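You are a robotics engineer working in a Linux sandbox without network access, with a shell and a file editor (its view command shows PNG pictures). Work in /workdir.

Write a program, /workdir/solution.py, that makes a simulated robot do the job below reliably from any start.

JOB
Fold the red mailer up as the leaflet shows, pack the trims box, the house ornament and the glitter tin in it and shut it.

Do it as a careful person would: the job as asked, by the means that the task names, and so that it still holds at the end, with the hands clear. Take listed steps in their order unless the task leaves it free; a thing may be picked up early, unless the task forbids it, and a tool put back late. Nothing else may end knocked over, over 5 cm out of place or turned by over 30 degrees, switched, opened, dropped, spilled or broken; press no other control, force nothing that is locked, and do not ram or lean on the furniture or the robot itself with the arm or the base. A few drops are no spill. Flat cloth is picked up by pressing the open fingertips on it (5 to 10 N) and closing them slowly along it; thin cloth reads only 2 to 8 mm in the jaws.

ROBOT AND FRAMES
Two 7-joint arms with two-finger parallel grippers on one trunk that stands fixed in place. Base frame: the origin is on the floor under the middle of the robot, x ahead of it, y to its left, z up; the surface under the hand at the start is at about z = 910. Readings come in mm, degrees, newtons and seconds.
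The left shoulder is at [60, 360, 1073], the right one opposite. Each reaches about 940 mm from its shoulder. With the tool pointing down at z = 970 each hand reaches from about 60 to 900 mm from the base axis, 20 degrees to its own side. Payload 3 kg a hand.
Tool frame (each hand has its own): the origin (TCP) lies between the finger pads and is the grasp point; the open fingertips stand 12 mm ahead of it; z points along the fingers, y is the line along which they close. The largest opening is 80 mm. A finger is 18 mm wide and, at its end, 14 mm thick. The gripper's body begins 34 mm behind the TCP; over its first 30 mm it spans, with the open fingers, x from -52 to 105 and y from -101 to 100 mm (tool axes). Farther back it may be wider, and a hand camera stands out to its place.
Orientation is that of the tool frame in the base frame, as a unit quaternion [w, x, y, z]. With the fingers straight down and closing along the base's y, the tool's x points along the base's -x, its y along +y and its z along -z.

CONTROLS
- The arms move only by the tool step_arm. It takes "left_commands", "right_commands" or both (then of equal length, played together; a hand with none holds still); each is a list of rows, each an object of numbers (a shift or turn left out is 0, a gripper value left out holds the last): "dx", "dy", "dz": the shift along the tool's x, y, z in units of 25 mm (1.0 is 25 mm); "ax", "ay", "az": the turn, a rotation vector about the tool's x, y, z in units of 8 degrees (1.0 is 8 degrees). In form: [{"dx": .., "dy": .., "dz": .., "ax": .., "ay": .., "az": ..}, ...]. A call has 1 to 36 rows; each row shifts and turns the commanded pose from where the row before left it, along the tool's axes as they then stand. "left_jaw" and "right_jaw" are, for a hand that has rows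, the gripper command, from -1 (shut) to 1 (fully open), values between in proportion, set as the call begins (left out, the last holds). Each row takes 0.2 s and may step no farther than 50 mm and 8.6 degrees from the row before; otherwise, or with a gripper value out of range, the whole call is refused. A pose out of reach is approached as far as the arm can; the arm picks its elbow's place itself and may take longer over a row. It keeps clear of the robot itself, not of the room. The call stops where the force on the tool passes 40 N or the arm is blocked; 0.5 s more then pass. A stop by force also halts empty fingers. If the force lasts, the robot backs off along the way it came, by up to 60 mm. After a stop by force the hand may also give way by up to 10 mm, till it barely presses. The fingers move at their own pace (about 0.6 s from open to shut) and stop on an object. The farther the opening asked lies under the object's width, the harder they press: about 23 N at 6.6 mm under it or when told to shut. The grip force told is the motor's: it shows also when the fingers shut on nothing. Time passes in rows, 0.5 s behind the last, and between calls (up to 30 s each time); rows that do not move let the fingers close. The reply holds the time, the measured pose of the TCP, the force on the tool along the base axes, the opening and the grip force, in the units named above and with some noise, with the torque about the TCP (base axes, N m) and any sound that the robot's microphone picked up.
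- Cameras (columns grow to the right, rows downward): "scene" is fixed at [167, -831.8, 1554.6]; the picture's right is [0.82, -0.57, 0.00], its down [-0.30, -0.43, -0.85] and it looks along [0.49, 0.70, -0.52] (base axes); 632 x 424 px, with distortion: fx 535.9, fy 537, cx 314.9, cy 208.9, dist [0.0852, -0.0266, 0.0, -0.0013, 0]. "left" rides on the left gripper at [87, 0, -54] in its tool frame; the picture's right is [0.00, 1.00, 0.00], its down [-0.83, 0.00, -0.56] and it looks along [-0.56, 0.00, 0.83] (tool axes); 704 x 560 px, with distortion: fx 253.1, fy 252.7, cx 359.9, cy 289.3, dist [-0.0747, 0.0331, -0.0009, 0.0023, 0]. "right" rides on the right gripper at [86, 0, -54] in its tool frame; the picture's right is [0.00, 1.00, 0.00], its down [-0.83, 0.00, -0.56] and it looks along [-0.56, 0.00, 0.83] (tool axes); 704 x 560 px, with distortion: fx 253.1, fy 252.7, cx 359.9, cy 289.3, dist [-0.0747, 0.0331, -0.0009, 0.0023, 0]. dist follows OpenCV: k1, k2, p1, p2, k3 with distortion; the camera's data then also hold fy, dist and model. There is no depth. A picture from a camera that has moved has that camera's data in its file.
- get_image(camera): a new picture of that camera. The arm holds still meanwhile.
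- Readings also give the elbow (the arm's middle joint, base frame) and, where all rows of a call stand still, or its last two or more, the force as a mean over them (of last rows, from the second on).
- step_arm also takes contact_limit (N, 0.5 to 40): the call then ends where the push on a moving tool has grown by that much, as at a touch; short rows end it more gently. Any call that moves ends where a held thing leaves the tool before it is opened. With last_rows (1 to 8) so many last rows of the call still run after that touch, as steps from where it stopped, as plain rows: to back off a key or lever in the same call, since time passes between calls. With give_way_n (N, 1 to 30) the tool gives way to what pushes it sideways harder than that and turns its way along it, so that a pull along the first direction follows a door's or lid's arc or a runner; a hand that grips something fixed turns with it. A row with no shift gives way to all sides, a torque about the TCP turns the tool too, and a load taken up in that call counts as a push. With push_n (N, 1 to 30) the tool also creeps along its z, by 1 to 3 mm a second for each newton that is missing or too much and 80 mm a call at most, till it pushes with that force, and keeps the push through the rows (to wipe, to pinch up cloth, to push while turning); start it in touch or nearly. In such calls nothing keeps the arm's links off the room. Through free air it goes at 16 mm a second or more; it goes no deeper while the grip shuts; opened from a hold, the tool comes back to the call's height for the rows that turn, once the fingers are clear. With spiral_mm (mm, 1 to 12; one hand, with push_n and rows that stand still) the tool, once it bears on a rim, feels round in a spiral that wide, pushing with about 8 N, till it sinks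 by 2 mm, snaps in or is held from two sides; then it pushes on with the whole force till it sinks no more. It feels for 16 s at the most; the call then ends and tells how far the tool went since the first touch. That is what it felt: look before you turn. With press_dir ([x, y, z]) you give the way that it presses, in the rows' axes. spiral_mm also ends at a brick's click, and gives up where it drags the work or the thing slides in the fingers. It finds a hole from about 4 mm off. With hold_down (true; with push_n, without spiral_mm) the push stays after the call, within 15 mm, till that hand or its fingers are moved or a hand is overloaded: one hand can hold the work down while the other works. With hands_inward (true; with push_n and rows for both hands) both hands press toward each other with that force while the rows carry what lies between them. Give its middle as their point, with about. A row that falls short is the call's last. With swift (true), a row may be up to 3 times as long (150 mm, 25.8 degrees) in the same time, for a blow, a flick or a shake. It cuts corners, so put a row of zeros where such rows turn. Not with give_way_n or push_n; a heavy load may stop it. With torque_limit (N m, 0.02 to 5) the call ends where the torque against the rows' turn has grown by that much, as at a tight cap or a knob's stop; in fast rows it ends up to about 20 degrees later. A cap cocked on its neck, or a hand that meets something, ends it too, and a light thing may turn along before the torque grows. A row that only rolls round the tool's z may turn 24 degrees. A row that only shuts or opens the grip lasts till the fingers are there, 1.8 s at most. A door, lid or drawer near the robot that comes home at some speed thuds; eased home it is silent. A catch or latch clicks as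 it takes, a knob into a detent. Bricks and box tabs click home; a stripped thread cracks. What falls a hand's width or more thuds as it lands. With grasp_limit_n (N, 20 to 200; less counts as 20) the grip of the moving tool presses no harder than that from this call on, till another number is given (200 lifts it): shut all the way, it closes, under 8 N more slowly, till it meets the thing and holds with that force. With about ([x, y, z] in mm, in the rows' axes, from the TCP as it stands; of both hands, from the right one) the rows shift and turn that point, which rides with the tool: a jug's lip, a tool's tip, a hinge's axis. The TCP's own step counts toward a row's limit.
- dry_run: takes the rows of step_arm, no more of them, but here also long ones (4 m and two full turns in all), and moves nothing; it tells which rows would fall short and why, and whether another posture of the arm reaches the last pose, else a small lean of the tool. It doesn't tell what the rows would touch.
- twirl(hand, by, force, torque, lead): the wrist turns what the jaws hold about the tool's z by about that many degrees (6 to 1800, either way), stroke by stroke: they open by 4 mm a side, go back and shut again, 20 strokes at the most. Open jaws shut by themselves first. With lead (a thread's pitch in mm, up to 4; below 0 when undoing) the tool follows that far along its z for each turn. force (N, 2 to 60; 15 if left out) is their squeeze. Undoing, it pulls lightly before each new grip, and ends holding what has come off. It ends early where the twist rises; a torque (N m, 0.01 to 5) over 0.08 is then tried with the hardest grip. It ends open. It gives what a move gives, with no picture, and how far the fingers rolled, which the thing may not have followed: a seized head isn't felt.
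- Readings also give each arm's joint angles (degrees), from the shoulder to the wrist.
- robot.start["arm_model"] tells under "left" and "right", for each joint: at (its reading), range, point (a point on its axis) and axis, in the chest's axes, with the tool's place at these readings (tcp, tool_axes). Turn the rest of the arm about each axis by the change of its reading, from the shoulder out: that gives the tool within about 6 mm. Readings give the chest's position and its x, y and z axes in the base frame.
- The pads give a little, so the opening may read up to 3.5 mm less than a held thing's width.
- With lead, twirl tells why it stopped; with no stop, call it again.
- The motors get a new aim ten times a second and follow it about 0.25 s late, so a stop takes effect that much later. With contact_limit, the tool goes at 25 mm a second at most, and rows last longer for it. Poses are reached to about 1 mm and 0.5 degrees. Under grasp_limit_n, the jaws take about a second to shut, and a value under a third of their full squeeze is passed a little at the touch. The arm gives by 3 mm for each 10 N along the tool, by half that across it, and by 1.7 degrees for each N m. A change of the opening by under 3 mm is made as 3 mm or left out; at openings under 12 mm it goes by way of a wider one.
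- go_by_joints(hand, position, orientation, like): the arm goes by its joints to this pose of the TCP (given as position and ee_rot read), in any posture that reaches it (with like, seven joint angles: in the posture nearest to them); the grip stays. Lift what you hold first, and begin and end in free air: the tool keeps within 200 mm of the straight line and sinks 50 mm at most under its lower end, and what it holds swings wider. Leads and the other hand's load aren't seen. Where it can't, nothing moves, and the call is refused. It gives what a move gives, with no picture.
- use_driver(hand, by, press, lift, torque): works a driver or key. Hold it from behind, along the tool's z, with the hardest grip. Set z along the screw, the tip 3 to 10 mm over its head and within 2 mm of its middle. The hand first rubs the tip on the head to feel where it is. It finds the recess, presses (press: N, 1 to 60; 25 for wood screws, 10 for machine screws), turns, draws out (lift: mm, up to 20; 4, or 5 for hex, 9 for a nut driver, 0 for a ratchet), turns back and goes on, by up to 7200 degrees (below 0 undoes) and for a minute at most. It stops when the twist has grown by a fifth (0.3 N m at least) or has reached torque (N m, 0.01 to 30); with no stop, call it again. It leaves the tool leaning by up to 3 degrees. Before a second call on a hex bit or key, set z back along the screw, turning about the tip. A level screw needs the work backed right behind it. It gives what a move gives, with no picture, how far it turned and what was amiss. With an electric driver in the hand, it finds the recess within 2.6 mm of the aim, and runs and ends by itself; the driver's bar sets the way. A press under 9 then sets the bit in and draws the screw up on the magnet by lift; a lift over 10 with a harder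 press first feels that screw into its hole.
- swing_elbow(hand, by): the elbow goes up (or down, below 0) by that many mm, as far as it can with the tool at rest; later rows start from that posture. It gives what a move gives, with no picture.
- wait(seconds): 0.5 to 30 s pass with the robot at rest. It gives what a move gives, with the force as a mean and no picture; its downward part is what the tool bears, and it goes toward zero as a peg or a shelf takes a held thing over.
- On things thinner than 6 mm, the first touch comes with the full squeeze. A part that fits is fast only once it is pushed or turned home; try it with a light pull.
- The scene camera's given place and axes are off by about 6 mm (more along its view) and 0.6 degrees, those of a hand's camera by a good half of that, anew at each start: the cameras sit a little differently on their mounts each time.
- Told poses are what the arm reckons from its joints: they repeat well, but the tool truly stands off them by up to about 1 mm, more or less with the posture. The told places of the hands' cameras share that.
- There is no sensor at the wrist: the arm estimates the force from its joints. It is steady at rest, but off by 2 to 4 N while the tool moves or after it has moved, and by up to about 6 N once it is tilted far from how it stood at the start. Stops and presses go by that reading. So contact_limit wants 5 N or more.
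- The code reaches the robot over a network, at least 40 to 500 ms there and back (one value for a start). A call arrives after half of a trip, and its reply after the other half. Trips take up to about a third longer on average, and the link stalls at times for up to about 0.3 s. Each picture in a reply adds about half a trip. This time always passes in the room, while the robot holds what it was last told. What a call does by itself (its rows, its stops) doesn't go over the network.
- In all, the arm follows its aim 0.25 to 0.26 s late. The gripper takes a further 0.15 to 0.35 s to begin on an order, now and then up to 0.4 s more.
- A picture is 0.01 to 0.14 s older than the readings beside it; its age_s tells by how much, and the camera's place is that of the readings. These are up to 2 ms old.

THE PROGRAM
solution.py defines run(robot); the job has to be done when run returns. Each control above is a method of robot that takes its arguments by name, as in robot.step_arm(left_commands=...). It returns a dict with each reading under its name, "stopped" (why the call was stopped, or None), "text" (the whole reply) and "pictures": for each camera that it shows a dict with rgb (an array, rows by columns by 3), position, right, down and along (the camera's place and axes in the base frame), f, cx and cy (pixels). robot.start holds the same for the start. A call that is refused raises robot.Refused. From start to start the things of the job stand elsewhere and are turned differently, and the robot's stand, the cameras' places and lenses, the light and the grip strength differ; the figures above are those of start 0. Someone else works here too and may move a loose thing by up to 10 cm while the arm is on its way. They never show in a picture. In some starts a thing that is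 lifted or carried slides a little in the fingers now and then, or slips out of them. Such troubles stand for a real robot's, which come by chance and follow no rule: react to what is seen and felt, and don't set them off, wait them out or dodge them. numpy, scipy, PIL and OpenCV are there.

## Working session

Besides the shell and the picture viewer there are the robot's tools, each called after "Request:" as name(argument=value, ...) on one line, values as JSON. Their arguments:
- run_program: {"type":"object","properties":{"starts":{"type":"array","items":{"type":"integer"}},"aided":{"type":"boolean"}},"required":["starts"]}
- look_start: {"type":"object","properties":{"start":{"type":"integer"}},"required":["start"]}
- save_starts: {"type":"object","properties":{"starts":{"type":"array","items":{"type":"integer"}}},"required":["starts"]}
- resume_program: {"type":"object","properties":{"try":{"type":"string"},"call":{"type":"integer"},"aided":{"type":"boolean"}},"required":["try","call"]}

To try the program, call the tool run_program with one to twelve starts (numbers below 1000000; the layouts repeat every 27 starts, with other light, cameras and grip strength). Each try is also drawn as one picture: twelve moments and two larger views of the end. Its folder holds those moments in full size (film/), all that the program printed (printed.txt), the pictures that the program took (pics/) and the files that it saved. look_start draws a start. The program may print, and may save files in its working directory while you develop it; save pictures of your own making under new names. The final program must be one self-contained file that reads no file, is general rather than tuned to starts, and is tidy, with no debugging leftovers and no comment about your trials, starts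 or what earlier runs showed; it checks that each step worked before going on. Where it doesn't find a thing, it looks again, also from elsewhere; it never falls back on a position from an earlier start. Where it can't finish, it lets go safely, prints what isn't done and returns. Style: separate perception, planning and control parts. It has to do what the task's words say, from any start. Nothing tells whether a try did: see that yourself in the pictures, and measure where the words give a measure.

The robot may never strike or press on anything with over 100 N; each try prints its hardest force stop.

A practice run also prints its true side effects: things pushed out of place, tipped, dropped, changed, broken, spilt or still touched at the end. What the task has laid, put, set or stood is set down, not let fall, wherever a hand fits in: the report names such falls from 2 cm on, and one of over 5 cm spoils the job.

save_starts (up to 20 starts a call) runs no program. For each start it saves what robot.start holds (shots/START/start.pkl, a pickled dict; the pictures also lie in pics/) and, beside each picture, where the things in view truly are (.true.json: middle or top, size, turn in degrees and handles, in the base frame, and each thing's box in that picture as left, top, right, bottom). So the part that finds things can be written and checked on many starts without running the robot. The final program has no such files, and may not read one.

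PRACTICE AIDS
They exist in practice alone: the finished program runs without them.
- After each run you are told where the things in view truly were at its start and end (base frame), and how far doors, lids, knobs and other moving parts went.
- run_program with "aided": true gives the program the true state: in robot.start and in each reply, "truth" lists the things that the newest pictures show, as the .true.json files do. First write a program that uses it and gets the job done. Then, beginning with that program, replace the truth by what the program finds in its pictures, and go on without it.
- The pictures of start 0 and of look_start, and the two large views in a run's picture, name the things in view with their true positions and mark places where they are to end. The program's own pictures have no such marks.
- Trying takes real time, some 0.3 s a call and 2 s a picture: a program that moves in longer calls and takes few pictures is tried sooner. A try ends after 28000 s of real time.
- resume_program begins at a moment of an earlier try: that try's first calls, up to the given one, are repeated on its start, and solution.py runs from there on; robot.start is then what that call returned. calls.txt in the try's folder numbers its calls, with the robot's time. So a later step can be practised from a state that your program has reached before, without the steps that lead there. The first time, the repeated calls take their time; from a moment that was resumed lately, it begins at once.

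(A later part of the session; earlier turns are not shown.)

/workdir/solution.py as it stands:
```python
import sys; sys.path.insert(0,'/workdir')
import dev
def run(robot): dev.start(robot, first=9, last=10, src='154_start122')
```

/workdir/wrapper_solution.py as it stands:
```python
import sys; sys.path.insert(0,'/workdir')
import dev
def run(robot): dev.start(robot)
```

Request:
resume_program(try="154_start122", call=847, aided=true)

```text
start 122: the program ran to its end; ended at 1156 s after 19 calls; force stops 11, the hardest at 46 N; side effects: gift trims on the floor; church rack was pushed out of place; gift trims was dropped, not set down; trims box was let fall 81 cm into its place; picture: runs/156_start122/film.png
truly, at the start (base frame, mm): red mailer middle [617.0, 52.0, 911.0], turned -106.0 degrees; trims box middle [737.0, -217.0, 919.0], turned -51.0 degrees; red mailer inside top [621.0, 51.0, 913.0], turned -106.0 degrees; house ornament middle [526.0, -265.0, 919.0], turned 9.0 degrees; glitter tin middle [631.0, -259.0, 919.0], turned 67.0 degrees; snowy tree middle [565.0, -357.0, 957.0], turned -90.0 degrees; red door gable middle [502.0, -450.0, 975.0], turned -135.0 degrees; window wall middle [472.0, -420.0, 949.0], turned -135.0 degrees; blue window gable middle [531.0, -479.0, 975.0], turned -135.0 degrees; window wall middle [442.0, -390.0, 949.0], turned -135.0 degrees; snowy tree middle [618.0, -410.0, 957.0], turned -90.0 degrees; wall holder middle [487.0, -435.0, 919.0], turned -135.0 degrees; red mailer left outer wall middle [654.0, 180.0, 911.0], turned to -0.0 degrees (shut 90.0, open 0.0); red mailer left front ear middle [567.0, 191.0, 911.0], turned to -0.0 degrees (shut 90.0, open 0.0); red mailer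 right inner wall middle [560.0, -146.0, 911.0], turned to 0.0 degrees (shut 90.0, open 0.0); red mailer left wall top middle [664.0, 216.0, 911.0], turned to 0.0 degrees (shut 90.0, open 0.0)
truly, at the end (base frame, mm): red mailer middle [558.0, 84.0, 911.0], turned -91.0 degrees; trims box middle [308.0, -316.0, 9.0], turned -150.0 degrees; red mailer inside top [562.0, 84.0, 913.0], turned -91.0 degrees; house ornament middle [526.0, -265.0, 919.0], turned 9.0 degrees; glitter tin middle [631.0, -259.0, 919.0], turned 67.0 degrees; dishwasher tablet middle [620.0, 360.0, 917.0], turned -66.0 degrees; dishwasher tablet middle [635.0, 420.0, 917.0], turned -78.0 degrees; dishwasher tablet middle [620.0, 480.0, 917.0], turned -90.0 degrees; red mailer left lid wing middle [618.0, 195.0, 1032.0], turned to -0.5 degrees (shut 90.0, open 0.0); red mailer left wall top middle [560.0, 179.0, 979.0], turned to 90.6 degrees (shut 90.0, open 0.0); red mailer left front ear middle [530.0, 180.0, 944.0], turned to 89.5 degrees (shut 90.0, open 0.0); red mailer left outer wall middle [560.0, 182.0, 946.0], turned to 89.6 degrees (shut 90.0, open 0.0); red mailer left inner wall middle [560.0, 175.0, 946.0], turned to 88.8 degrees (shut 90.0, open 0.0); window wall middle [509.0, -433.0, 949.0], turned -121.0 degrees; snowy tree middle [565.0, -357.0, 957.0], turned -90.0 degrees; dishwasher power button middle [462.0, 378.0, 791.0], slid to -0.0 (shut 0.0, open 2.0)
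truly, parts that move: red mailer left outer wall turns from 90 (shut) to 0 (open) degrees: -0 at the start, -0 to 89.6 on the way, 89.6 at the end; red mailer left front ear turns from 90 (shut) to 0 (open) degrees: -0 at the start, -0 to 89.5 on the way, 89.5 at the end; red mailer right inner wall turns from 90 (shut) to 0 (open) degrees: 0 at the start, 0 to 91.9 on the way, 91.9 at the end; red mailer left wall top turns from 90 (shut) to 0 (open) degrees: 0 at the start, 0 to 90.6 on the way, 90.6 at the end; red mailer lid turns from 90 (shut) to 0 (open) degrees: -0 at the start, -0.8 to -0 on the way, -0.8 at the end; red mailer left lid wing turns from 90 (shut) to 0 (open) degrees: -0.5 at the start, -0.5 to -0.5 on the way, -0.5 at the end; red mailer back wall turns from 90 (shut) to 0 (open) degrees: 89.2 at the start, 89.2 to 89.2 on the way, 89.2 at the end; red mailer front wall turns from 90 (shut) to 0 (open) degrees: 89.2 at the start, 89.2 to 89.2 on the way, 89.2 at the end
Trying to pack the house ornament: the mailer isn't seen where it was.
Trying to pack the house ornament: a move of the right hand is out of reach.
Trying to pack the house ornament: a move of the right hand is out of reach.
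Trying to pack the house ornament: a move of the right hand is out of reach.
Trying to pack the house ornament: a move of the right hand is out of reach.
Trying to pack the house ornament: a move of the right hand is out of reach.
Trying to pack the house ornament: a move of the right hand is out of reach.
```

```bash
cd /workdir && head -8 runs/156_start122/log.txt | cut -c1-220; grep -c "" runs/156_start122/calls.txt; grep -n "stop" runs/156_start122/calls.txt | head -14 | cut -c1-160
```

```text
== 9 pack the house ornament call 847 t=1141
  .#849 t=1144 hold_front>approach:1709 l p[ 509  266 1123] F[1 1 1] w35.6 g0 tf=14 | [ 27 -24 -15 138  -1  54 -85]
  .#851 t=1146 hold_front>approach:1711 l p[ 517   46 1081] F[0 2 1] w35.6 g0 tf=14 riw=91 | [ 35  -5   0 127   1  46 -64]
 #852 check hold_front 0.12 [ -14.9 -120.     3.6] true [-21.1 -82.1   0.4]
== TROUBLE #852 the mailer isn't seen where it was
  .#854 t=1151 go_back:1644 l p[ 497  405 1096] F[ 1 -1  0] w35.6 g0  | [ 16 -22 -20 137  -8  63 -90]
  #855 DRY travel>_in_reach:1665 right hand would fall short: row 1, 2, 3, 4, 5, 6, 7, 8, 9, 10, 11, 12, 13 (row 1: joint 6, 7 at its end (1 is at the shoulder); short by 24.0 mm and 0.0 degrees; another posture of the a
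== TROUBLE #855 a move of the right hand is out of reach
866
```

```bash
cd /workdir && cp wrapper_solution.py solution.py && rm -rf src_bak13 && cp -r src src_bak13 && cp main.py main_v157.py
```

```text
(no output)
```

Request:
run_program(starts=[131,132,133,134,135,136,137,138,139,140,141,150], aided=true)

```text
start 131: the program ran to its end; ended at 1173 s after 710 calls; force stops 0; side effects: none; picture: runs/157_start131/film.png
truly, at the start (base frame, mm): red mailer middle [628.0, 181.0, 911.0], turned -97.0 degrees; trims box middle [765.0, -148.0, 919.0], turned 122.0 degrees; red mailer inside top [632.0, 181.0, 913.0], turned -97.0 degrees; house ornament middle [514.0, -57.0, 919.0], turned -169.0 degrees; glitter tin middle [560.0, -164.0, 919.0], turned 8.0 degrees; red mailer front wall middle [541.0, 193.0, 911.0], turned to 0.0 degrees (shut 90.0, open 0.0); red mailer left front ear middle [557.0, 310.0, 911.0], turned to -0.0 degrees (shut 90.0, open 0.0); snowy tree middle [618.0, -310.0, 957.0], turned -90.0 degrees; snowy tree middle [565.0, -257.0, 957.0], turned -90.0 degrees; blue window gable middle [531.0, -379.0, 975.0], turned -135.0 degrees; red door gable middle [502.0, -350.0, 975.0], turned -135.0 degrees; red mailer right front ear middle [527.0, 75.0, 911.0], turned to -0.0 degrees (shut 90.0, open 0.0); window wall middle [472.0, -320.0, 949.0], turned -135.0 degrees; red mailer left outer wall middle [645.0, 313.0, 911.0], turned to -0.0 degrees (shut 90.0, open 0.0); window wall middle [442.0, -290.0, 949.0], turned -135.0 degrees; red mailer left wall top middle [650.0, 350.0, 911.0], turned to 0.0 degrees (shut 90.0, open 0.0)
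truly, at the end (base frame, mm): red mailer right wall top middle [560.0, 4.0, 980.0], turned to 89.8 degrees (shut 90.0, open 0.0); red mailer left wall top middle [561.0, 195.0, 979.0], turned to 91.0 degrees (shut 90.0, open 0.0); red mailer left front ear middle [531.0, 195.0, 944.0], turned to 89.5 degrees (shut 90.0, open 0.0); red mailer right lid wing middle [562.0, 13.0, 952.0], turned to 91.9 degrees (shut 90.0, open 0.0); red mailer left lid wing middle [563.0, 186.0, 952.0], turned to 91.8 degrees (shut 90.0, open 0.0); red mailer right outer wall middle [560.0, 1.0, 946.0], turned to 89.6 degrees (shut 90.0, open 0.0); red mailer left outer wall middle [561.0, 198.0, 946.0], turned to 89.6 degrees (shut 90.0, open 0.0); red mailer right inner wall middle [560.0, 8.0, 946.0], turned to 89.6 degrees (shut 90.0, open 0.0); red mailer left inner wall middle [561.0, 191.0, 946.0], turned to 88.4 degrees (shut 90.0, open 0.0); red mailer lid middle [561.0, 100.0, 977.0], turned to 91.2 degrees (shut 90.0, open 0.0); red mailer front wall middle [506.0, 100.0, 945.0], turned to 89.3 degrees (shut 90.0, open 0.0); red mailer tuck flap middle [509.0, 100.0, 945.0], turned to 88.4 degrees (shut 90.0, open 0.0); window wall middle [442.0, -290.0, 949.0], turned -135.0 degrees; red mailer back wall middle [614.0, 99.0, 946.0], turned to 91.1 degrees (shut 90.0, open 0.0); snowy tree middle [565.0, -257.0, 957.0], turned -90.0 degrees; window wall middle [472.0, -320.0, 949.0], turned -135.0 degrees
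truly, parts that move: red mailer front wall turns from 90 (shut) to 0 (open) degrees: 0 at the start, 0 to 147.3 on the way, 89.3 at the end; red mailer left front ear turns from 90 (shut) to 0 (open) degrees: -0 at the start, -27.9 to 124.6 on the way, 89.5 at the end; red mailer right front ear turns from 90 (shut) to 0 (open) degrees: -0 at the start, -27.9 to 125.4 on the way, 89.5 at the end; red mailer left outer wall turns from 90 (shut) to 0 (open) degrees: -0 at the start, -0.1 to 90.4 on the way, 89.6 at the end; red mailer left wall top turns from 90 (shut) to 0 (open) degrees: 0 at the start, 0 to 98.8 on the way, 91 at the end; red mailer right wall top turns from 90 (shut) to 0 (open) degrees: 0 at the start, -0.6 to 98.9 on the way, 89.8 at the end; red mailer right outer wall turns from 90 (shut) to 0 (open) degrees: -0 at the start, -0.1 to 90.4 on the way, 89.6 at the end; red mailer right inner wall turns from 90 (shut) to 0 (open) degrees: 0 at the start, 0 to 104.2 on the way, 89.6 at the end
Trying to pack the house ornament: the thing left the fingers.
Trying to pack the glitter tin: the thing left the fingers.

start 132: the program ran to its end; ended at 1332 s after 753 calls; force stops 0; side effects: none; picture: runs/157_start132/film.png
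truly, at the start (base frame, mm): red mailer middle [682.0, 165.0, 911.0], turned 37.0 degrees; trims box middle [817.0, -158.0, 919.0], turned 36.0 degrees; red mailer inside top [679.0, 169.0, 913.0], turned 37.0 degrees; house ornament middle [577.0, -154.0, 919.0], turned 165.0 degrees; glitter tin middle [672.0, -57.0, 919.0], turned 79.0 degrees; red mailer lid middle [578.0, 305.0, 911.0], turned to -0.0 degrees (shut 90.0, open 0.0); red mailer left lid wing middle [488.0, 238.0, 911.0], turned to 0.0 degrees (shut 90.0, open 0.0); red mailer tuck flap middle [528.0, 372.0, 911.0], turned to -0.0 degrees (shut 90.0, open 0.0); red mailer back wall middle [629.0, 236.0, 911.0], turned to -0.0 degrees (shut 90.0, open 0.0); window wall middle [492.0, -290.0, 949.0], turned -135.0 degrees; red mailer left back ear middle [535.0, 164.0, 911.0], turned to 0.0 degrees (shut 90.0, open 0.0); window wall middle [522.0, -320.0, 949.0], turned -135.0 degrees; red door gable middle [552.0, -350.0, 975.0], turned -135.0 degrees; snowy tree middle [615.0, -257.0, 957.0], turned -90.0 degrees; red mailer right lid wing middle [668.0, 372.0, 911.0], turned to 0.0 degrees (shut 90.0, open 0.0); blue window gable middle [581.0, -380.0, 975.0], turned -135.0 degrees
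truly, at the end (base frame, mm): red mailer right wall top middle [576.0, 3.0, 980.0], turned to 88.1 degrees (shut 90.0, open 0.0); red mailer left wall top middle [572.0, 193.0, 980.0], turned to 89.4 degrees (shut 90.0, open 0.0); red mailer left front ear middle [542.0, 193.0, 944.0], turned to 89.5 degrees (shut 90.0, open 0.0); red mailer right lid wing middle [577.0, 12.0, 952.0], turned to 92.9 degrees (shut 90.0, open 0.0); red mailer right outer wall middle [576.0, -1.0, 946.0], turned to 89.6 degrees (shut 90.0, open 0.0); red mailer left lid wing middle [574.0, 184.0, 952.0], turned to 91.9 degrees (shut 90.0, open 0.0); red mailer right inner wall middle [576.0, 7.0, 946.0], turned to 91.3 degrees (shut 90.0, open 0.0); red mailer left outer wall middle [572.0, 197.0, 946.0], turned to 89.6 degrees (shut 90.0, open 0.0); red mailer left inner wall middle [572.0, 189.0, 946.0], turned to 90.0 degrees (shut 90.0, open 0.0); red mailer lid middle [574.0, 98.0, 977.0], turned to 91.4 degrees (shut 90.0, open 0.0); red mailer front wall middle [519.0, 97.0, 945.0], turned to 89.3 degrees (shut 90.0, open 0.0); window wall middle [492.0, -290.0, 949.0], turned -135.0 degrees; snowy tree middle [615.0, -257.0, 957.0], turned -90.0 degrees; window wall middle [522.0, -320.0, 949.0], turned -135.0 degrees; red door gable middle [552.0, -350.0, 975.0], turned -135.0 degrees; wall holder middle [537.0, -335.0, 919.0], turned -135.0 degrees
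truly, parts that move: red mailer lid turns from 90 (shut) to 0 (open) degrees: -0 at the start, -7 to 91.4 on the way, 91.4 at the end; red mailer left lid wing turns from 90 (shut) to 0 (open) degrees: 0 at the start, -0.8 to 169.8 on the way, 91.9 at the end; red mailer tuck flap turns from 90 (shut) to 0 (open) degrees: -0 at the start, -0 to 111.3 on the way, 88.2 at the end; red mailer back wall turns from 90 (shut) to 0 (open) degrees: -0 at the start, -0.5 to 149.5 on the way, 91.1 at the end; red mailer left back ear turns from 90 (shut) to 0 (open) degrees: 0 at the start, -30.9 to 132.8 on the way, 89.5 at the end; red mailer right lid wing turns from 90 (shut) to 0 (open) degrees: 0 at the start, -1.4 to 172 on the way, 92.9 at the end; red mailer left front ear turns from 90 (shut) to 0 (open) degrees: -0 at the start, -27.9 to 124.3 on the way, 89.5 at the end; red mailer left outer wall turns from 90 (shut) to 0 (open) degrees: -0 at the start, -2.1 to 90.4 on the way, 89.6 at the end

start 133: the program ran to its end; ended at 1257 s after 692 calls; force stops 0; side effects: none; picture: runs/157_start133/film.png
truly, at the start (base frame, mm): red mailer middle [532.0, 155.0, 911.0], turned -90.0 degrees; trims box middle [792.0, -54.0, 919.0], turned -21.0 degrees; red mailer inside top [536.0, 155.0, 913.0], turned -90.0 degrees; house ornament middle [600.0, -149.0, 919.0], turned -112.0 degrees; glitter tin middle [696.0, -150.0, 919.0], turned 128.0 degrees; red mailer left outer wall middle [533.0, 288.0, 911.0], turned to -0.0 degrees (shut 90.0, open 0.0); red mailer left wall top middle [533.0, 325.0, 911.0], turned to 0.0 degrees (shut 90.0, open 0.0); red mailer left back ear middle [619.0, 274.0, 911.0], turned to 0.0 degrees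 (shut 90.0, open 0.0); red door gable middle [502.0, -350.0, 975.0], turned -135.0 degrees; snowy tree middle [565.0, -257.0, 957.0], turned -90.0 degrees; blue window gable middle [531.0, -380.0, 975.0], turned -135.0 degrees; red mailer left inner wall middle [533.0, 362.0, 911.0], turned to 0.0 degrees (shut 90.0, open 0.0); snowy tree middle [618.0, -310.0, 957.0], turned -90.0 degrees; red mailer left front ear middle [446.0, 274.0, 911.0], turned to -0.0 degrees (shut 90.0, open 0.0); window wall middle [472.0, -320.0, 949.0], turned -135.0 degrees; red mailer back wall middle [620.0, 155.0, 911.0], turned to -0.0 degrees (shut 90.0, open 0.0)
truly, at the end (base frame, mm): red mailer right wall top middle [564.0, 7.0, 980.0], turned to 89.1 degrees (shut 90.0, open 0.0); red mailer left wall top middle [560.0, 197.0, 980.0], turned to 88.4 degrees (shut 90.0, open 0.0); red mailer left front ear middle [529.0, 196.0, 944.0], turned to 89.5 degrees (shut 90.0, open 0.0); red mailer right lid wing middle [566.0, 16.0, 952.0], turned to 92.1 degrees (shut 90.0, open 0.0); red mailer left lid wing middle [562.0, 187.0, 952.0], turned to 93.2 degrees (shut 90.0, open 0.0); red mailer right outer wall middle [565.0, 3.0, 946.0], turned to 89.6 degrees (shut 90.0, open 0.0); red mailer left outer wall middle [560.0, 200.0, 946.0], turned to 89.6 degrees (shut 90.0, open 0.0); red mailer right inner wall middle [564.0, 10.0, 946.0], turned to 90.2 degrees (shut 90.0, open 0.0); red mailer left inner wall middle [560.0, 193.0, 946.0], turned to 91.0 degrees (shut 90.0, open 0.0); red mailer lid middle [562.0, 102.0, 977.0], turned to 91.4 degrees (shut 90.0, open 0.0); red mailer front wall middle [508.0, 101.0, 945.0], turned to 89.3 degrees (shut 90.0, open 0.0); window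 wall middle [442.0, -290.0, 949.0], turned -135.0 degrees; snowy tree middle [565.0, -257.0, 957.0], turned -90.0 degrees; window wall middle [472.0, -320.0, 949.0], turned -135.0 degrees; red door gable middle [502.0, -350.0, 975.0], turned -135.0 degrees; dishwasher tablet middle [620.0, 460.0, 917.0], turned -66.0 degrees
truly, parts that move: red mailer left outer wall turns from 90 (shut) to 0 (open) degrees: -0 at the start, -0.6 to 90.4 on the way, 89.6 at the end; red mailer left wall top turns from 90 (shut) to 0 (open) degrees: 0 at the start, -0.1 to 99.4 on the way, 88.4 at the end; red mailer left back ear turns from 90 (shut) to 0 (open) degrees: 0 at the start, -23.9 to 133.9 on the way, 89.5 at the end; red mailer left inner wall turns from 90 (shut) to 0 (open) degrees: 0 at the start, -0.1 to 111.3 on the way, 91 at the end; red mailer left front ear turns from 90 (shut) to 0 (open) degrees: -0 at the start, -27.9 to 125.3 on the way, 89.5 at the end; red mailer back wall turns from 90 (shut) to 0 (open) degrees: -0 at the start, -0.1 to 147.2 on the way, 91.1 at the end; red mailer right outer wall turns from 90 (shut) to 0 (open) degrees: -0 at the start, -0.4 to 90.4 on the way, 89.6 at the end; red mailer right wall top turns from 90 (shut) to 0 (open) degrees: 0 at the start, -0.6 to 98.9 on the way, 89.1 at the end

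start 134: the program ran to its end; ended at 1022 s after 668 calls; force stops 0; side effects: none; picture: runs/157_start134/film.png
truly, at the start (base frame, mm): red mailer middle [614.0, 129.0, 911.0], turned -149.0 degrees; trims box middle [603.0, -234.0, 919.0], turned 175.0 degrees; red mailer inside top [616.0, 125.0, 913.0], turned -149.0 degrees; house ornament middle [493.0, -201.0, 919.0], turned 75.0 degrees; glitter tin middle [701.0, -198.0, 919.0], turned -92.0 degrees; red mailer right front ear middle [467.0, 142.0, 911.0], turned to -0.0 degrees (shut 90.0, open 0.0); red mailer right outer wall middle [500.0, 61.0, 911.0], turned to -0.0 degrees (shut 90.0, open 0.0); red mailer right wall top middle [468.0, 41.0, 911.0], turned to -0.0 degrees (shut 90.0, open 0.0); red mailer right inner wall middle [437.0, 22.0, 911.0], turned to 0.0 degrees (shut 90.0, open 0.0); red mailer front wall middle [569.0, 204.0, 911.0], turned to 0.0 degrees (shut 90.0, open 0.0); snowy tree middle [515.0, -357.0, 957.0], turned -90.0 degrees; red mailer right back ear middle [556.0, -7.0, 911.0], turned to 0.0 degrees (shut 90.0, open 0.0); snowy tree middle [568.0, -410.0, 957.0], turned -90.0 degrees; red mailer right lid wing middle [607.0, -78.0, 911.0], turned to 0.0 degrees (shut 90.0, open 0.0); red mailer back wall middle [659.0, 53.0, 911.0], turned to -0.0 degrees (shut 90.0, open 0.0); red door gable middle [452.0, -450.0, 975.0], turned -135.0 degrees
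truly, at the end (base frame, mm): red mailer right wall top middle [515.0, -11.0, 980.0], turned to 89.3 degrees (shut 90.0, open 0.0); red mailer left wall top middle [516.0, 180.0, 980.0], turned to 88.7 degrees (shut 90.0, open 0.0); red mailer left front ear middle [486.0, 180.0, 944.0], turned to 89.5 degrees (shut 90.0, open 0.0); red mailer right lid wing middle [516.0, -2.0, 952.0], turned to 91.6 degrees (shut 90.0, open 0.0); red mailer right outer wall middle [515.0, -14.0, 946.0], turned to 89.6 degrees (shut 90.0, open 0.0); red mailer left lid wing middle [518.0, 171.0, 952.0], turned to 90.7 degrees (shut 90.0, open 0.0); red mailer right inner wall middle [515.0, -7.0, 946.0], turned to 90.0 degrees (shut 90.0, open 0.0); red mailer left outer wall middle [516.0, 183.0, 946.0], turned to 89.6 degrees (shut 90.0, open 0.0); red mailer left inner wall middle [516.0, 176.0, 946.0], turned to 90.7 degrees (shut 90.0, open 0.0); red mailer lid middle [516.0, 84.0, 977.0], turned to 91.2 degrees (shut 90.0, open 0.0); red mailer front wall middle [461.0, 85.0, 945.0], turned to 89.2 degrees (shut 90.0, open 0.0); red mailer tuck flap middle [464.0, 85.0, 945.0], turned to 88.5 degrees (shut 90.0, open 0.0); dishwasher tablet middle [570.0, 360.0, 917.0], turned -66.0 degrees; dishwasher tablet middle [585.0, 420.0, 917.0], turned -78.0 degrees; dishwasher program dial middle [403.0, 315.0, 797.0], turned to 0.0 degrees (shut 0.0, open 240.0); dishwasher tablet middle [570.0, 480.0, 917.0], turned -90.0 degrees
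truly, parts that move: red mailer right front ear turns from 90 (shut) to 0 (open) degrees: -0 at the start, -28 to 126.7 on the way, 89.5 at the end; red mailer right outer wall turns from 90 (shut) to 0 (open) degrees: -0 at the start, -2.2 to 90.4 on the way, 89.6 at the end; red mailer right wall top turns from 90 (shut) to 0 (open) degrees: -0 at the start, -0.4 to 98.5 on the way, 89.3 at the end; red mailer right inner wall turns from 90 (shut) to 0 (open) degrees: 0 at the start, 0 to 105.2 on the way, 90 at the end; red mailer front wall turns from 90 (shut) to 0 (open) degrees: 0 at the start, 0 to 147.5 on the way, 89.2 at the end; red mailer right back ear turns from 90 (shut) to 0 (open) degrees: 0 at the start, -27.3 to 133.8 on the way, 89.5 at the end; red mailer right lid wing turns from 90 (shut) to 0 (open) degrees: 0 at the start, -1.1 to 172 on the way, 91.6 at the end; red mailer back wall turns from 90 (shut) to 0 (open) degrees: -0 at the start, -0.1 to 148.5 on the way, 91.1 at the end

start 135: the program ran to its end; ended at 1077 s after 753 calls; force stops 0; side effects: none; picture: runs/157_start135/film.png
truly, at the start (base frame, mm): red mailer middle [593.0, 109.0, 911.0], turned -66.0 degrees; trims box middle [669.0, -227.0, 919.0], turned 82.0 degrees; red mailer inside top [596.0, 110.0, 913.0], turned -66.0 degrees; house ornament middle [480.0, -78.0, 919.0], turned -33.0 degrees; glitter tin middle [473.0, -224.0, 919.0], turned 100.0 degrees; snowy tree middle [515.0, -307.0, 957.0], turned -90.0 degrees; window wall middle [392.0, -340.0, 949.0], turned -135.0 degrees; red door gable middle [452.0, -400.0, 975.0], turned -135.0 degrees; window wall middle [422.0, -370.0, 949.0], turned -135.0 degrees; snowy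 tree middle [568.0, -360.0, 957.0], turned -90.0 degrees; blue window gable middle [481.0, -430.0, 975.0], turned -135.0 degrees; wall holder middle [437.0, -385.0, 919.0], turned -135.0 degrees; red mailer right front ear middle [561.0, -35.0, 911.0], turned to -0.0 degrees (shut 90.0, open 0.0); red mailer front wall middle [512.0, 74.0, 911.0], turned to 0.0 degrees (shut 90.0, open 0.0); red mailer left front ear middle [466.0, 183.0, 911.0], turned to -0.0 degrees (shut 90.0, open 0.0); red mailer right inner wall middle [676.0, -80.0, 911.0], turned to 0.0 degrees (shut 90.0, open 0.0)
truly, at the end (base frame, mm): red mailer right wall top middle [525.0, 8.0, 980.0], turned to 88.9 degrees (shut 90.0, open 0.0); red mailer left wall top middle [519.0, 198.0, 980.0], turned to 88.8 degrees (shut 90.0, open 0.0); red mailer right front ear middle [495.0, 7.0, 944.0], turned to 89.5 degrees (shut 90.0, open 0.0); red mailer left front ear middle [489.0, 197.0, 944.0], turned to 89.5 degrees (shut 90.0, open 0.0); red mailer right lid wing middle [526.0, 16.0, 953.0], turned to 89.9 degrees (shut 90.0, open 0.0); red mailer left lid wing middle [521.0, 190.0, 953.0], turned to 90.8 degrees (shut 90.0, open 0.0); red mailer right outer wall middle [525.0, 5.0, 946.0], turned to 89.6 degrees (shut 90.0, open 0.0); red mailer left outer wall middle [519.0, 202.0, 946.0], turned to 89.6 degrees (shut 90.0, open 0.0); red mailer right inner wall middle [525.0, 12.0, 946.0], turned to 90.5 degrees (shut 90.0, open 0.0); red mailer left inner wall middle [519.0, 194.0, 946.0], turned to 90.6 degrees (shut 90.0, open 0.0); red mailer lid middle [522.0, 103.0, 978.0], turned to 90.6 degrees (shut 90.0, open 0.0); red mailer front wall middle [468.0, 101.0, 945.0], turned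 to 89.2 degrees (shut 90.0, open 0.0); red mailer tuck flap middle [471.0, 101.0, 946.0], turned to 89.1 degrees (shut 90.0, open 0.0); red mailer back wall middle [576.0, 105.0, 946.0], turned to 91.1 degrees (shut 90.0, open 0.0); dishwasher tablet middle [570.0, 410.0, 917.0], turned -66.0 degrees; snowy tree middle [515.0, -307.0, 957.0], turned -90.0 degrees
truly, parts that move: red mailer right front ear turns from 90 (shut) to 0 (open) degrees: -0 at the start, -29.4 to 126.2 on the way, 89.5 at the end; red mailer front wall turns from 90 (shut) to 0 (open) degrees: 0 at the start, 0 to 147.9 on the way, 89.2 at the end; red mailer left front ear turns from 90 (shut) to 0 (open) degrees: -0 at the start, -29.4 to 128.2 on the way, 89.5 at the end; red mailer right inner wall turns from 90 (shut) to 0 (open) degrees: 0 at the start, 0 to 110.6 on the way, 90.5 at the end; red mailer left back ear turns from 90 (shut) to 0 (open) degrees: 0 at the start, -33.2 to 138.2 on the way, 89.5 at the end; red mailer right outer wall turns from 90 (shut) to 0 (open) degrees: -0 at the start, -2 to 90.4 on the way, 89.6 at the end; red mailer right wall top turns from 90 (shut) to 0 (open) degrees: 0 at the start, -0.5 to 98 on the way, 88.9 at the end; red mailer left lid wing turns from 90 (shut) to 0 (open) degrees: 0 at the start, -0.9 to 172 on the way, 90.8 at the end

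start 136: the program ran to its end; ended at 961 s after 659 calls; force stops 0; side effects: none; picture: runs/157_start136/film.png
truly, at the start (base frame, mm): red mailer middle [615.0, 42.0, 911.0], turned -70.0 degrees; trims box middle [830.0, -233.0, 919.0], turned 9.0 degrees; red mailer inside top [619.0, 43.0, 913.0], turned -70.0 degrees; house ornament middle [814.0, -134.0, 919.0], turned -63.0 degrees; glitter tin middle [602.0, -238.0, 919.0], turned 59.0 degrees; red mailer left outer wall middle [569.0, 166.0, 911.0], turned to -0.0 degrees (shut 90.0, open 0.0); red mailer left wall top middle [556.0, 201.0, 911.0], turned to 0.0 degrees (shut 90.0, open 0.0); red mailer left back ear middle [655.0, 183.0, 911.0], turned to 0.0 degrees (shut 90.0, open 0.0); red mailer left front ear middle [493.0, 123.0, 911.0], turned to -0.0 degrees (shut 90.0, open 0.0); red mailer left inner wall middle [543.0, 236.0, 911.0], turned to 0.0 degrees (shut 90.0, open 0.0); red mailer back wall middle [698.0, 72.0, 911.0], turned to -0.0 degrees (shut 90.0, open 0.0); red mailer front wall middle [533.0, 11.0, 911.0], turned to -0.0 degrees (shut 90.0, open 0.0); snowy tree middle [615.0, -407.0, 957.0], turned -90.0 degrees; red mailer left lid wing middle [740.0, 207.0, 911.0], turned to 0.0 degrees (shut 90.0, open 0.0); window wall middle [492.0, -440.0, 949.0], turned -135.0 degrees; window wall middle [522.0, -470.0, 949.0], turned -135.0 degrees
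truly, at the end (base frame, mm): red mailer right wall top middle [578.0, -32.0, 980.0], turned to 89.1 degrees (shut 90.0, open 0.0); red mailer left wall top middle [573.0, 159.0, 980.0], turned to 89.8 degrees (shut 90.0, open 0.0); red mailer right front ear middle [547.0, -32.0, 944.0], turned to 89.5 degrees (shut 90.0, open 0.0); red mailer right lid wing middle [579.0, -23.0, 952.0], turned to 91.5 degrees (shut 90.0, open 0.0); red mailer right outer wall middle [578.0, -35.0, 946.0], turned to 89.6 degrees (shut 90.0, open 0.0); red mailer right inner wall middle [578.0, -28.0, 946.0], turned to 90.3 degrees (shut 90.0, open 0.0); red mailer left lid wing middle [575.0, 150.0, 952.0], turned to 90.4 degrees (shut 90.0, open 0.0); red mailer left outer wall middle [573.0, 162.0, 946.0], turned to 89.6 degrees (shut 90.0, open 0.0); red mailer left inner wall middle [573.0, 155.0, 946.0], turned to 89.6 degrees (shut 90.0, open 0.0); red mailer lid middle [576.0, 64.0, 977.0], turned to 91.4 degrees (shut 90.0, open 0.0); red mailer front wall middle [521.0, 62.0, 945.0], turned to 89.3 degrees (shut 90.0, open 0.0); dishwasher tablet middle [670.0, 310.0, 917.0], turned -66.0 degrees; dishwasher tablet middle [685.0, 370.0, 917.0], turned -78.0 degrees; dishwasher program dial middle [503.0, 265.0, 797.0], turned to 0.0 degrees (shut 0.0, open 240.0); dishwasher start button middle [512.0, -18.0, 791.0], slid to -0.0 (shut 0.0, open 2.0); dishwasher tablet middle [670.0, 430.0, 917.0], turned -90.0 degrees
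truly, parts that move: red mailer left outer wall turns from 90 (shut) to 0 (open) degrees: -0 at the start, -0 to 90.4 on the way, 89.6 at the end; red mailer left wall top turns from 90 (shut) to 0 (open) degrees: 0 at the start, 0 to 99.3 on the way, 89.8 at the end; red mailer left back ear turns from 90 (shut) to 0 (open) degrees: 0 at the start, -25.9 to 131.9 on the way, 89.5 at the end; red mailer left front ear turns from 90 (shut) to 0 (open) degrees: -0 at the start, -28.1 to 122.6 on the way, 89.5 at the end; red mailer left inner wall turns from 90 (shut) to 0 (open) degrees: 0 at the start, -0.1 to 107.8 on the way, 89.6 at the end; red mailer back wall turns from 90 (shut) to 0 (open) degrees: -0 at the start, -0.1 to 148.1 on the way, 91.1 at the end; red mailer front wall turns from 90 (shut) to 0 (open) degrees: -0 at the start, -0 to 147.5 on the way, 89.3 at the end; red mailer left lid wing turns from 90 (shut) to 0 (open) degrees: 0 at the start, -1 to 170.2 on the way, 90.4 at the end

start 137: the program ran to its end; ended at 1036 s after 693 calls; force stops 0; side effects: none; picture: runs/157_start137/film.png
truly, at the start (base frame, mm): red mailer middle [630.0, 126.0, 911.0], turned -92.0 degrees; trims box middle [798.0, -95.0, 919.0], turned 25.0 degrees; red mailer inside top [634.0, 126.0, 913.0], turned -92.0 degrees; house ornament middle [500.0, -160.0, 919.0], turned -166.0 degrees; glitter tin middle [640.0, -185.0, 919.0], turned -36.0 degrees; red door gable middle [502.0, -350.0, 975.0], turned -135.0 degrees; blue window gable middle [531.0, -380.0, 975.0], turned -135.0 degrees; window wall middle [472.0, -320.0, 949.0], turned -135.0 degrees; snowy tree middle [565.0, -257.0, 957.0], turned -90.0 degrees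; snowy tree middle [618.0, -310.0, 957.0], turned -90.0 degrees; window wall middle [442.0, -290.0, 949.0], turned -135.0 degrees; wall holder middle [487.0, -335.0, 919.0], turned -135.0 degrees; red mailer left wall top middle [634.0, 296.0, 911.0], turned to 0.0 degrees (shut 90.0, open 0.0); red mailer left outer wall middle [633.0, 259.0, 911.0], turned to -0.0 degrees (shut 90.0, open 0.0); red mailer left inner wall middle [636.0, 333.0, 911.0], turned to 0.0 degrees (shut 90.0, open 0.0); red mailer left back ear middle [720.0, 243.0, 911.0], turned to 0.0 degrees (shut 90.0, open 0.0)
truly, at the end (base frame, mm): red mailer left wall top middle [563.0, 195.0, 980.0], turned to 90.2 degrees (shut 90.0, open 0.0); red mailer right wall top middle [564.0, 5.0, 980.0], turned to 88.0 degrees (shut 90.0, open 0.0); red mailer left front ear middle [533.0, 195.0, 944.0], turned to 89.5 degrees (shut 90.0, open 0.0); red mailer left lid wing middle [565.0, 187.0, 952.0], turned to 90.6 degrees (shut 90.0, open 0.0); red mailer right lid wing middle [566.0, 13.0, 952.0], turned to 89.7 degrees (shut 90.0, open 0.0); red mailer left outer wall middle [563.0, 199.0, 946.0], turned to 89.6 degrees (shut 90.0, open 0.0); red mailer right outer wall middle [564.0, 2.0, 946.0], turned to 89.6 degrees (shut 90.0, open 0.0); red mailer left inner wall middle [563.0, 192.0, 946.0], turned to 89.2 degrees (shut 90.0, open 0.0); red mailer right inner wall middle [564.0, 9.0, 946.0], turned to 91.4 degrees (shut 90.0, open 0.0); red mailer lid middle [564.0, 100.0, 977.0], turned to 91.5 degrees (shut 90.0, open 0.0); red mailer front wall middle [509.0, 100.0, 945.0], turned to 89.3 degrees (shut 90.0, open 0.0); window wall middle [442.0, -290.0, 949.0], turned -135.0 degrees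; snowy tree middle [565.0, -257.0, 957.0], turned -90.0 degrees; window wall middle [472.0, -320.0, 949.0], turned -135.0 degrees; red door gable middle [502.0, -350.0, 975.0], turned -135.0 degrees; dishwasher tablet middle [620.0, 460.0, 917.0], turned -66.0 degrees
truly, parts that move: red mailer left wall top turns from 90 (shut) to 0 (open) degrees: 0 at the start, 0 to 99 on the way, 90.2 at the end; red mailer left outer wall turns from 90 (shut) to 0 (open) degrees: -0 at the start, -0 to 90.3 on the way, 89.6 at the end; red mailer left inner wall turns from 90 (shut) to 0 (open) degrees: 0 at the start, 0 to 105.6 on the way, 89.2 at the end; red mailer left back ear turns from 90 (shut) to 0 (open) degrees: 0 at the start, -30.9 to 134.4 on the way, 89.5 at the end; red mailer right wall top turns from 90 (shut) to 0 (open) degrees: 0 at the start, -0.2 to 98.6 on the way, 88 at the end; red mailer right outer wall turns from 90 (shut) to 0 (open) degrees: -0 at the start, -1.8 to 90.4 on the way, 89.6 at the end; red mailer right inner wall turns from 90 (shut) to 0 (open) degrees: 0 at the start, 0 to 110.8 on the way, 91.4 at the end; red mailer left front ear turns from 90 (shut) to 0 (open) degrees: -0 at the start, -28.9 to 126.6 on the way, 89.5 at the end

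start 138: the program ran to its end; ended at 1435 s after 883 calls; force stops 0; side effects: none; picture: runs/157_start138/film.png
truly, at the start (base frame, mm): red mailer middle [544.0, 33.0, 911.0], turned -87.0 degrees; trims box middle [801.0, -123.0, 919.0], turned 152.0 degrees; red mailer inside top [548.0, 33.0, 913.0], turned -87.0 degrees; house ornament middle [611.0, -285.0, 919.0], turned -99.0 degrees; glitter tin middle [794.0, -245.0, 919.0], turned 31.0 degrees; window wall middle [442.0, -390.0, 949.0], turned -135.0 degrees; window wall middle [472.0, -420.0, 949.0], turned -135.0 degrees; snowy tree middle [565.0, -357.0, 957.0], turned -90.0 degrees; red door gable middle [502.0, -450.0, 975.0], turned -135.0 degrees; red mailer right inner wall middle [555.0, -173.0, 911.0], turned to 0.0 degrees (shut 90.0, open 0.0); blue window gable middle [531.0, -479.0, 975.0], turned -135.0 degrees; wall holder middle [487.0, -435.0, 919.0], turned -135.0 degrees; snowy tree middle [618.0, -410.0, 957.0], turned -90.0 degrees; red mailer right wall top middle [553.0, -137.0, 911.0], turned to 0.0 degrees (shut 90.0, open 0.0); red mailer left wall top middle [536.0, 203.0, 911.0], turned to 0.0 degrees (shut 90.0, open 0.0); red mailer left outer wall middle [538.0, 165.0, 911.0], turned to -0.0 degrees (shut 90.0, open 0.0)
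truly, at the end (base frame, mm): red mailer left wall top middle [557.0, 177.0, 979.0], turned to 93.7 degrees (shut 90.0, open 0.0); red mailer right wall top middle [561.0, -13.0, 980.0], turned to 89.4 degrees (shut 90.0, open 0.0); red mailer left front ear middle [527.0, 176.0, 944.0], turned to 89.5 degrees (shut 90.0, open 0.0); red mailer left lid wing middle [559.0, 168.0, 953.0], turned to 91.3 degrees (shut 90.0, open 0.0); red mailer right lid wing middle [562.0, -5.0, 953.0], turned to 91.2 degrees (shut 90.0, open 0.0); red mailer left outer wall middle [557.0, 180.0, 946.0], turned to 89.6 degrees (shut 90.0, open 0.0); red mailer right outer wall middle [561.0, -17.0, 946.0], turned to 89.6 degrees (shut 90.0, open 0.0); red mailer left inner wall middle [557.0, 173.0, 946.0], turned to 85.7 degrees (shut 90.0, open 0.0); red mailer right inner wall middle [560.0, -10.0, 946.0], turned to 90.0 degrees (shut 90.0, open 0.0); red mailer lid middle [559.0, 82.0, 979.0], turned to 90.4 degrees (shut 90.0, open 0.0); red mailer tuck flap middle [508.0, 81.0, 947.0], turned to 89.2 degrees (shut 90.0, open 0.0); red mailer front wall middle [504.0, 81.0, 945.0], turned to 89.3 degrees (shut 90.0, open 0.0); red mailer back wall middle [612.0, 83.0, 946.0], turned to 90.7 degrees (shut 90.0, open 0.0); dishwasher tablet middle [620.0, 360.0, 917.0], turned -66.0 degrees; dishwasher tablet middle [635.0, 420.0, 917.0], turned -78.0 degrees; dishwasher program dial middle [453.0, 315.0, 797.0], turned to 0.0 degrees (shut 0.0, open 240.0)
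truly, parts that move: red mailer right inner wall turns from 90 (shut) to 0 (open) degrees: 0 at the start, 0 to 106.7 on the way, 90 at the end; red mailer right wall top turns from 90 (shut) to 0 (open) degrees: 0 at the start, -0.4 to 98.8 on the way, 89.4 at the end; red mailer left wall top turns from 90 (shut) to 0 (open) degrees: 0 at the start, 0 to 99.2 on the way, 93.7 at the end; red mailer left outer wall turns from 90 (shut) to 0 (open) degrees: -0 at the start, -0.1 to 90.4 on the way, 89.6 at the end; red mailer right outer wall turns from 90 (shut) to 0 (open) degrees: -0 at the start, -1.9 to 90.3 on the way, 89.6 at the end; red mailer left back ear turns from 90 (shut) to 0 (open) degrees: 0 at the start, -25.8 to 133.6 on the way, 89.5 at the end; red mailer right back ear turns from 90 (shut) to 0 (open) degrees: 0 at the start, -25.8 to 134.6 on the way, 89.5 at the end; red mailer left inner wall turns from 90 (shut) to 0 (open) degrees: 0 at the start, 0 to 105.4 on the way, 85.7 at the end
Trying to pack the trims box: the thing left the fingers.
Trying to pack the house ornament: the house ornament isn't seen in the box.
Trying to pack the glitter tin: the thing left the fingers.
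Trying to shut the lid: the lid resists at 81 degrees.
Trying to shut the lid: the lid resists at 81 degrees.

start 139: the program ran to its end; ended at 950 s after 617 calls; force stops 0; side effects: none; picture: runs/157_start139/film.png
truly, at the start (base frame, mm): red mailer middle [636.0, 121.0, 911.0], turned -96.0 degrees; trims box middle [799.0, -124.0, 919.0], turned -98.0 degrees; red mailer inside top [640.0, 120.0, 913.0], turned -96.0 degrees; house ornament middle [598.0, -211.0, 919.0], turned -33.0 degrees; glitter tin middle [725.0, -208.0, 919.0], turned -158.0 degrees; red door gable middle [552.0, -400.0, 975.0], turned -135.0 degrees; window wall middle [522.0, -370.0, 949.0], turned -135.0 degrees; blue window gable middle [581.0, -429.0, 975.0], turned -135.0 degrees; window wall middle [492.0, -340.0, 949.0], turned -135.0 degrees; snowy tree middle [615.0, -307.0, 957.0], turned -90.0 degrees; snowy tree middle [668.0, -360.0, 957.0], turned -90.0 degrees; wall holder middle [537.0, -385.0, 919.0], turned -135.0 degrees; red mailer right inner wall middle [614.0, -85.0, 911.0], turned to 0.0 degrees (shut 90.0, open 0.0); red mailer left front ear middle [562.0, 248.0, 911.0], turned to -0.0 degrees (shut 90.0, open 0.0); red mailer front wall middle [548.0, 130.0, 911.0], turned to 0.0 degrees (shut 90.0, open 0.0); red mailer right wall top middle [618.0, -48.0, 911.0], turned to 0.0 degrees (shut 90.0, open 0.0)
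truly, at the end (base frame, mm): red mailer right wall top middle [577.0, 1.0, 980.0], turned to 89.0 degrees (shut 90.0, open 0.0); red mailer left wall top middle [574.0, 192.0, 980.0], turned to 88.9 degrees (shut 90.0, open 0.0); red mailer left front ear middle [543.0, 191.0, 944.0], turned to 89.5 degrees (shut 90.0, open 0.0); red mailer right lid wing middle [578.0, 10.0, 952.0], turned to 90.2 degrees (shut 90.0, open 0.0); red mailer right outer wall middle [577.0, -2.0, 946.0], turned to 89.6 degrees (shut 90.0, open 0.0); red mailer left lid wing middle [575.0, 184.0, 953.0], turned to 90.5 degrees (shut 90.0, open 0.0); red mailer right inner wall middle [577.0, 5.0, 946.0], turned to 90.4 degrees (shut 90.0, open 0.0); red mailer left outer wall middle [574.0, 195.0, 946.0], turned to 89.6 degrees (shut 90.0, open 0.0); red mailer left inner wall middle [574.0, 188.0, 946.0], turned to 90.5 degrees (shut 90.0, open 0.0); red mailer lid middle [575.0, 97.0, 978.0], turned to 91.0 degrees (shut 90.0, open 0.0); red mailer front wall middle [521.0, 96.0, 945.0], turned to 89.2 degrees (shut 90.0, open 0.0); red mailer tuck flap middle [524.0, 96.0, 945.0], turned to 88.7 degrees (shut 90.0, open 0.0); window wall middle [492.0, -340.0, 949.0], turned -135.0 degrees; dishwasher tablet middle [670.0, 410.0, 917.0], turned -66.0 degrees; snowy tree middle [615.0, -307.0, 957.0], turned -90.0 degrees; dishwasher program dial middle [503.0, 365.0, 797.0], turned to 0.0 degrees (shut 0.0, open 240.0)
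truly, parts that move: red mailer right inner wall turns from 90 (shut) to 0 (open) degrees: 0 at the start, 0 to 110.1 on the way, 90.4 at the end; red mailer left front ear turns from 90 (shut) to 0 (open) degrees: -0 at the start, -28.8 to 125.8 on the way, 89.5 at the end; red mailer front wall turns from 90 (shut) to 0 (open) degrees: 0 at the start, 0 to 147.7 on the way, 89.2 at the end; red mailer right wall top turns from 90 (shut) to 0 (open) degrees: 0 at the start, -0.5 to 98.3 on the way, 89 at the end; red mailer right outer wall turns from 90 (shut) to 0 (open) degrees: -0 at the start, -1.8 to 90.4 on the way, 89.6 at the end; red mailer left outer wall turns from 90 (shut) to 0 (open) degrees: -0 at the start, -0.3 to 90.4 on the way, 89.6 at the end; red mailer left wall top turns from 90 (shut) to 0 (open) degrees: 0 at the start, 0 to 99.1 on the way, 88.9 at the end; red mailer left inner wall turns from 90 (shut) to 0 (open) degrees: 0 at the start, 0 to 109.3 on the way, 90.5 at the end

start 140: the program ran to its end; ended at 1216 s after 724 calls; force stops 1, the hardest at 40 N; side effects: none; picture: runs/157_start140/film.png
truly, at the start (base frame, mm): red mailer middle [684.0, 62.0, 911.0], turned 21.0 degrees; trims box middle [745.0, -137.0, 919.0], turned 99.0 degrees; red mailer inside top [683.0, 66.0, 913.0], turned 21.0 degrees; house ornament middle [531.0, -139.0, 919.0], turned -147.0 degrees; glitter tin middle [637.0, -220.0, 919.0], turned 6.0 degrees; red mailer lid middle [622.0, 225.0, 911.0], turned to -0.0 degrees (shut 90.0, open 0.0); window wall middle [442.0, -340.0, 949.0], turned -135.0 degrees; red mailer back wall middle [653.0, 145.0, 911.0], turned to -0.0 degrees (shut 90.0, open 0.0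); red mailer right lid wing middle [727.0, 265.0, 911.0], turned to 0.0 degrees (shut 90.0, open 0.0); red mailer tuck flap middle [592.0, 303.0, 911.0], turned to -0.0 degrees (shut 90.0, open 0.0); window wall middle [472.0, -370.0, 949.0], turned -135.0 degrees; snowy tree middle [565.0, -307.0, 957.0], turned -90.0 degrees; red mailer right back ear middle [764.0, 185.0, 911.0], turned to 0.0 degrees (shut 90.0, open 0.0); red door gable middle [502.0, -400.0, 975.0], turned -135.0 degrees; red mailer left lid wing middle [517.0, 185.0, 911.0], turned to 0.0 degrees (shut 90.0, open 0.0); red mailer left back ear middle [542.0, 101.0, 911.0], turned to 0.0 degrees (shut 90.0, open 0.0)
truly, at the end (base frame, mm): red mailer left wall top middle [559.0, 194.0, 980.0], turned to 89.5 degrees (shut 90.0, open 0.0); red mailer right wall top middle [561.0, 4.0, 980.0], turned to 88.4 degrees (shut 90.0, open 0.0); red mailer left front ear middle [529.0, 194.0, 944.0], turned to 89.5 degrees (shut 90.0, open 0.0); red mailer left lid wing middle [561.0, 185.0, 952.0], turned to 92.0 degrees (shut 90.0, open 0.0); red mailer right lid wing middle [563.0, 13.0, 952.0], turned to 92.0 degrees (shut 90.0, open 0.0); red mailer left outer wall middle [559.0, 197.0, 946.0], turned to 89.6 degrees (shut 90.0, open 0.0); red mailer right outer wall middle [561.0, 0.0, 946.0], turned to 89.6 degrees (shut 90.0, open 0.0); red mailer left inner wall middle [560.0, 190.0, 946.0], turned to 89.9 degrees (shut 90.0, open 0.0); red mailer right inner wall middle [561.0, 7.0, 946.0], turned to 91.0 degrees (shut 90.0, open 0.0); red mailer lid middle [561.0, 99.0, 977.0], turned to 91.1 degrees (shut 90.0, open 0.0); red mailer front wall middle [506.0, 98.0, 945.0], turned to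 89.3 degrees (shut 90.0, open 0.0); red mailer tuck flap middle [509.0, 98.0, 945.0], turned to 88.5 degrees (shut 90.0, open 0.0); dishwasher tablet middle [620.0, 410.0, 917.0], turned -66.0 degrees; window wall middle [442.0, -340.0, 949.0], turned -135.0 degrees; snowy tree middle [565.0, -307.0, 957.0], turned -90.0 degrees; dishwasher tablet middle [635.0, 470.0, 917.0], turned -78.0 degrees
truly, parts that move: red mailer lid turns from 90 (shut) to 0 (open) degrees: -0 at the start, -6.7 to 91.1 on the way, 91.1 at the end; red mailer back wall turns from 90 (shut) to 0 (open) degrees: -0 at the start, -0 to 147.9 on the way, 91.1 at the end; red mailer right lid wing turns from 90 (shut) to 0 (open) degrees: 0 at the start, -0.7 to 170.7 on the way, 92 at the end; red mailer tuck flap turns from 90 (shut) to 0 (open) degrees: -0 at the start, -0 to 108.9 on the way, 88.5 at the end; red mailer right back ear turns from 90 (shut) to 0 (open) degrees: 0 at the start, -26.2 to 131.7 on the way, 89.5 at the end; red mailer left lid wing turns from 90 (shut) to 0 (open) degrees: 0 at the start, -0.5 to 171 on the way, 92 at the end; red mailer left back ear turns from 90 (shut) to 0 (open) degrees: 0 at the start, -26.2 to 134.2 on the way, 89.5 at the end; red mailer left front ear turns from 90 (shut) to 0 (open) degrees: -0 at the start, -27.9 to 126.4 on the way, 89.5 at the end
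Trying to lay the blank out: the thing left the fingers.

start 141: the program ran to its end; ended at 1019 s after 687 calls; force stops 0; side effects: none; picture: runs/157_start141/film.png
truly, at the start (base frame, mm): red mailer middle [607.0, 73.0, 911.0], turned 34.0 degrees; trims box middle [734.0, -160.0, 919.0], turned -176.0 degrees; red mailer inside top [605.0, 76.0, 913.0], turned 34.0 degrees; house ornament middle [606.0, -186.0, 919.0], turned 161.0 degrees; glitter tin middle [870.0, -53.0, 919.0], turned 12.0 degrees; window wall middle [442.0, -340.0, 949.0], turned -135.0 degrees; red door gable middle [502.0, -400.0, 975.0], turned -135.0 degrees; window wall middle [472.0, -370.0, 949.0], turned -135.0 degrees; snowy tree middle [565.0, -307.0, 957.0], turned -90.0 degrees; red mailer right lid wing middle [603.0, 280.0, 911.0], turned to 0.0 degrees (shut 90.0, open 0.0); red mailer right back ear middle [658.0, 211.0, 911.0], turned to 0.0 degrees (shut 90.0, open 0.0); blue window gable middle [531.0, -430.0, 975.0], turned -135.0 degrees; red mailer lid middle [510.0, 218.0, 911.0], turned to -0.0 degrees (shut 90.0, open 0.0); red mailer back wall middle [558.0, 146.0, 911.0], turned to -0.0 degrees (shut 90.0, open 0.0); snowy tree middle [618.0, -360.0, 957.0], turned -90.0 degrees; red mailer right outer wall middle [717.0, 147.0, 911.0], turned to -0.0 degrees (shut 90.0, open 0.0)
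truly, at the end (base frame, mm): red mailer right wall top middle [560.0, 5.0, 980.0], turned to 86.8 degrees (shut 90.0, open 0.0); red mailer left wall top middle [560.0, 196.0, 979.0], turned to 92.9 degrees (shut 90.0, open 0.0); red mailer left front ear middle [530.0, 196.0, 944.0], turned to 89.5 degrees (shut 90.0, open 0.0); red mailer right front ear middle [530.0, 5.0, 944.0], turned to 89.5 degrees (shut 90.0, open 0.0); red mailer left lid wing middle [562.0, 187.0, 952.0], turned to 91.0 degrees (shut 90.0, open 0.0); red mailer right lid wing middle [562.0, 14.0, 952.0], turned to 90.2 degrees (shut 90.0, open 0.0); red mailer left outer wall middle [560.0, 199.0, 946.0], turned to 89.6 degrees (shut 90.0, open 0.0); red mailer right outer wall middle [560.0, 2.0, 946.0], turned to 89.6 degrees (shut 90.0, open 0.0); red mailer right inner wall middle [560.0, 9.0, 946.0], turned to 92.6 degrees (shut 90.0, open 0.0); red mailer left inner wall middle [560.0, 192.0, 946.0], turned to 86.5 degrees (shut 90.0, open 0.0); red mailer lid middle [561.0, 100.0, 977.0], turned to 91.2 degrees (shut 90.0, open 0.0); red mailer front wall middle [506.0, 101.0, 945.0], turned to 89.3 degrees (shut 90.0, open 0.0); red mailer back wall middle [614.0, 100.0, 946.0], turned to 91.1 degrees (shut 90.0, open 0.0); dishwasher tablet middle [620.0, 410.0, 917.0], turned -66.0 degrees; window wall middle [442.0, -340.0, 949.0], turned -135.0 degrees; snowy tree middle [565.0, -307.0, 957.0], turned -90.0 degrees
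truly, parts that move: red mailer right lid wing turns from 90 (shut) to 0 (open) degrees: 0 at the start, -1.1 to 169.7 on the way, 90.2 at the end; red mailer right back ear turns from 90 (shut) to 0 (open) degrees: 0 at the start, -25.9 to 131.6 on the way, 89.5 at the end; red mailer lid turns from 90 (shut) to 0 (open) degrees: -0 at the start, -7 to 91.2 on the way, 91.2 at the end; red mailer back wall turns from 90 (shut) to 0 (open) degrees: -0 at the start, -2.9 to 148 on the way, 91.1 at the end; red mailer right outer wall turns from 90 (shut) to 0 (open) degrees: -0 at the start, -2.5 to 90.4 on the way, 89.6 at the end; red mailer left front ear turns from 90 (shut) to 0 (open) degrees: -0 at the start, -27.9 to 125.8 on the way, 89.5 at the end; red mailer left outer wall turns from 90 (shut) to 0 (open) degrees: -0 at the start, -3.1 to 90.4 on the way, 89.6 at the end; red mailer left wall top turns from 90 (shut) to 0 (open) degrees: -0 at the start, -0 to 99.2 on the way, 92.9 at the end

start 150: the program ran to its end; ended at 1251 s after 860 calls; force stops 0; side effects: none; picture: runs/157_start150/film.png
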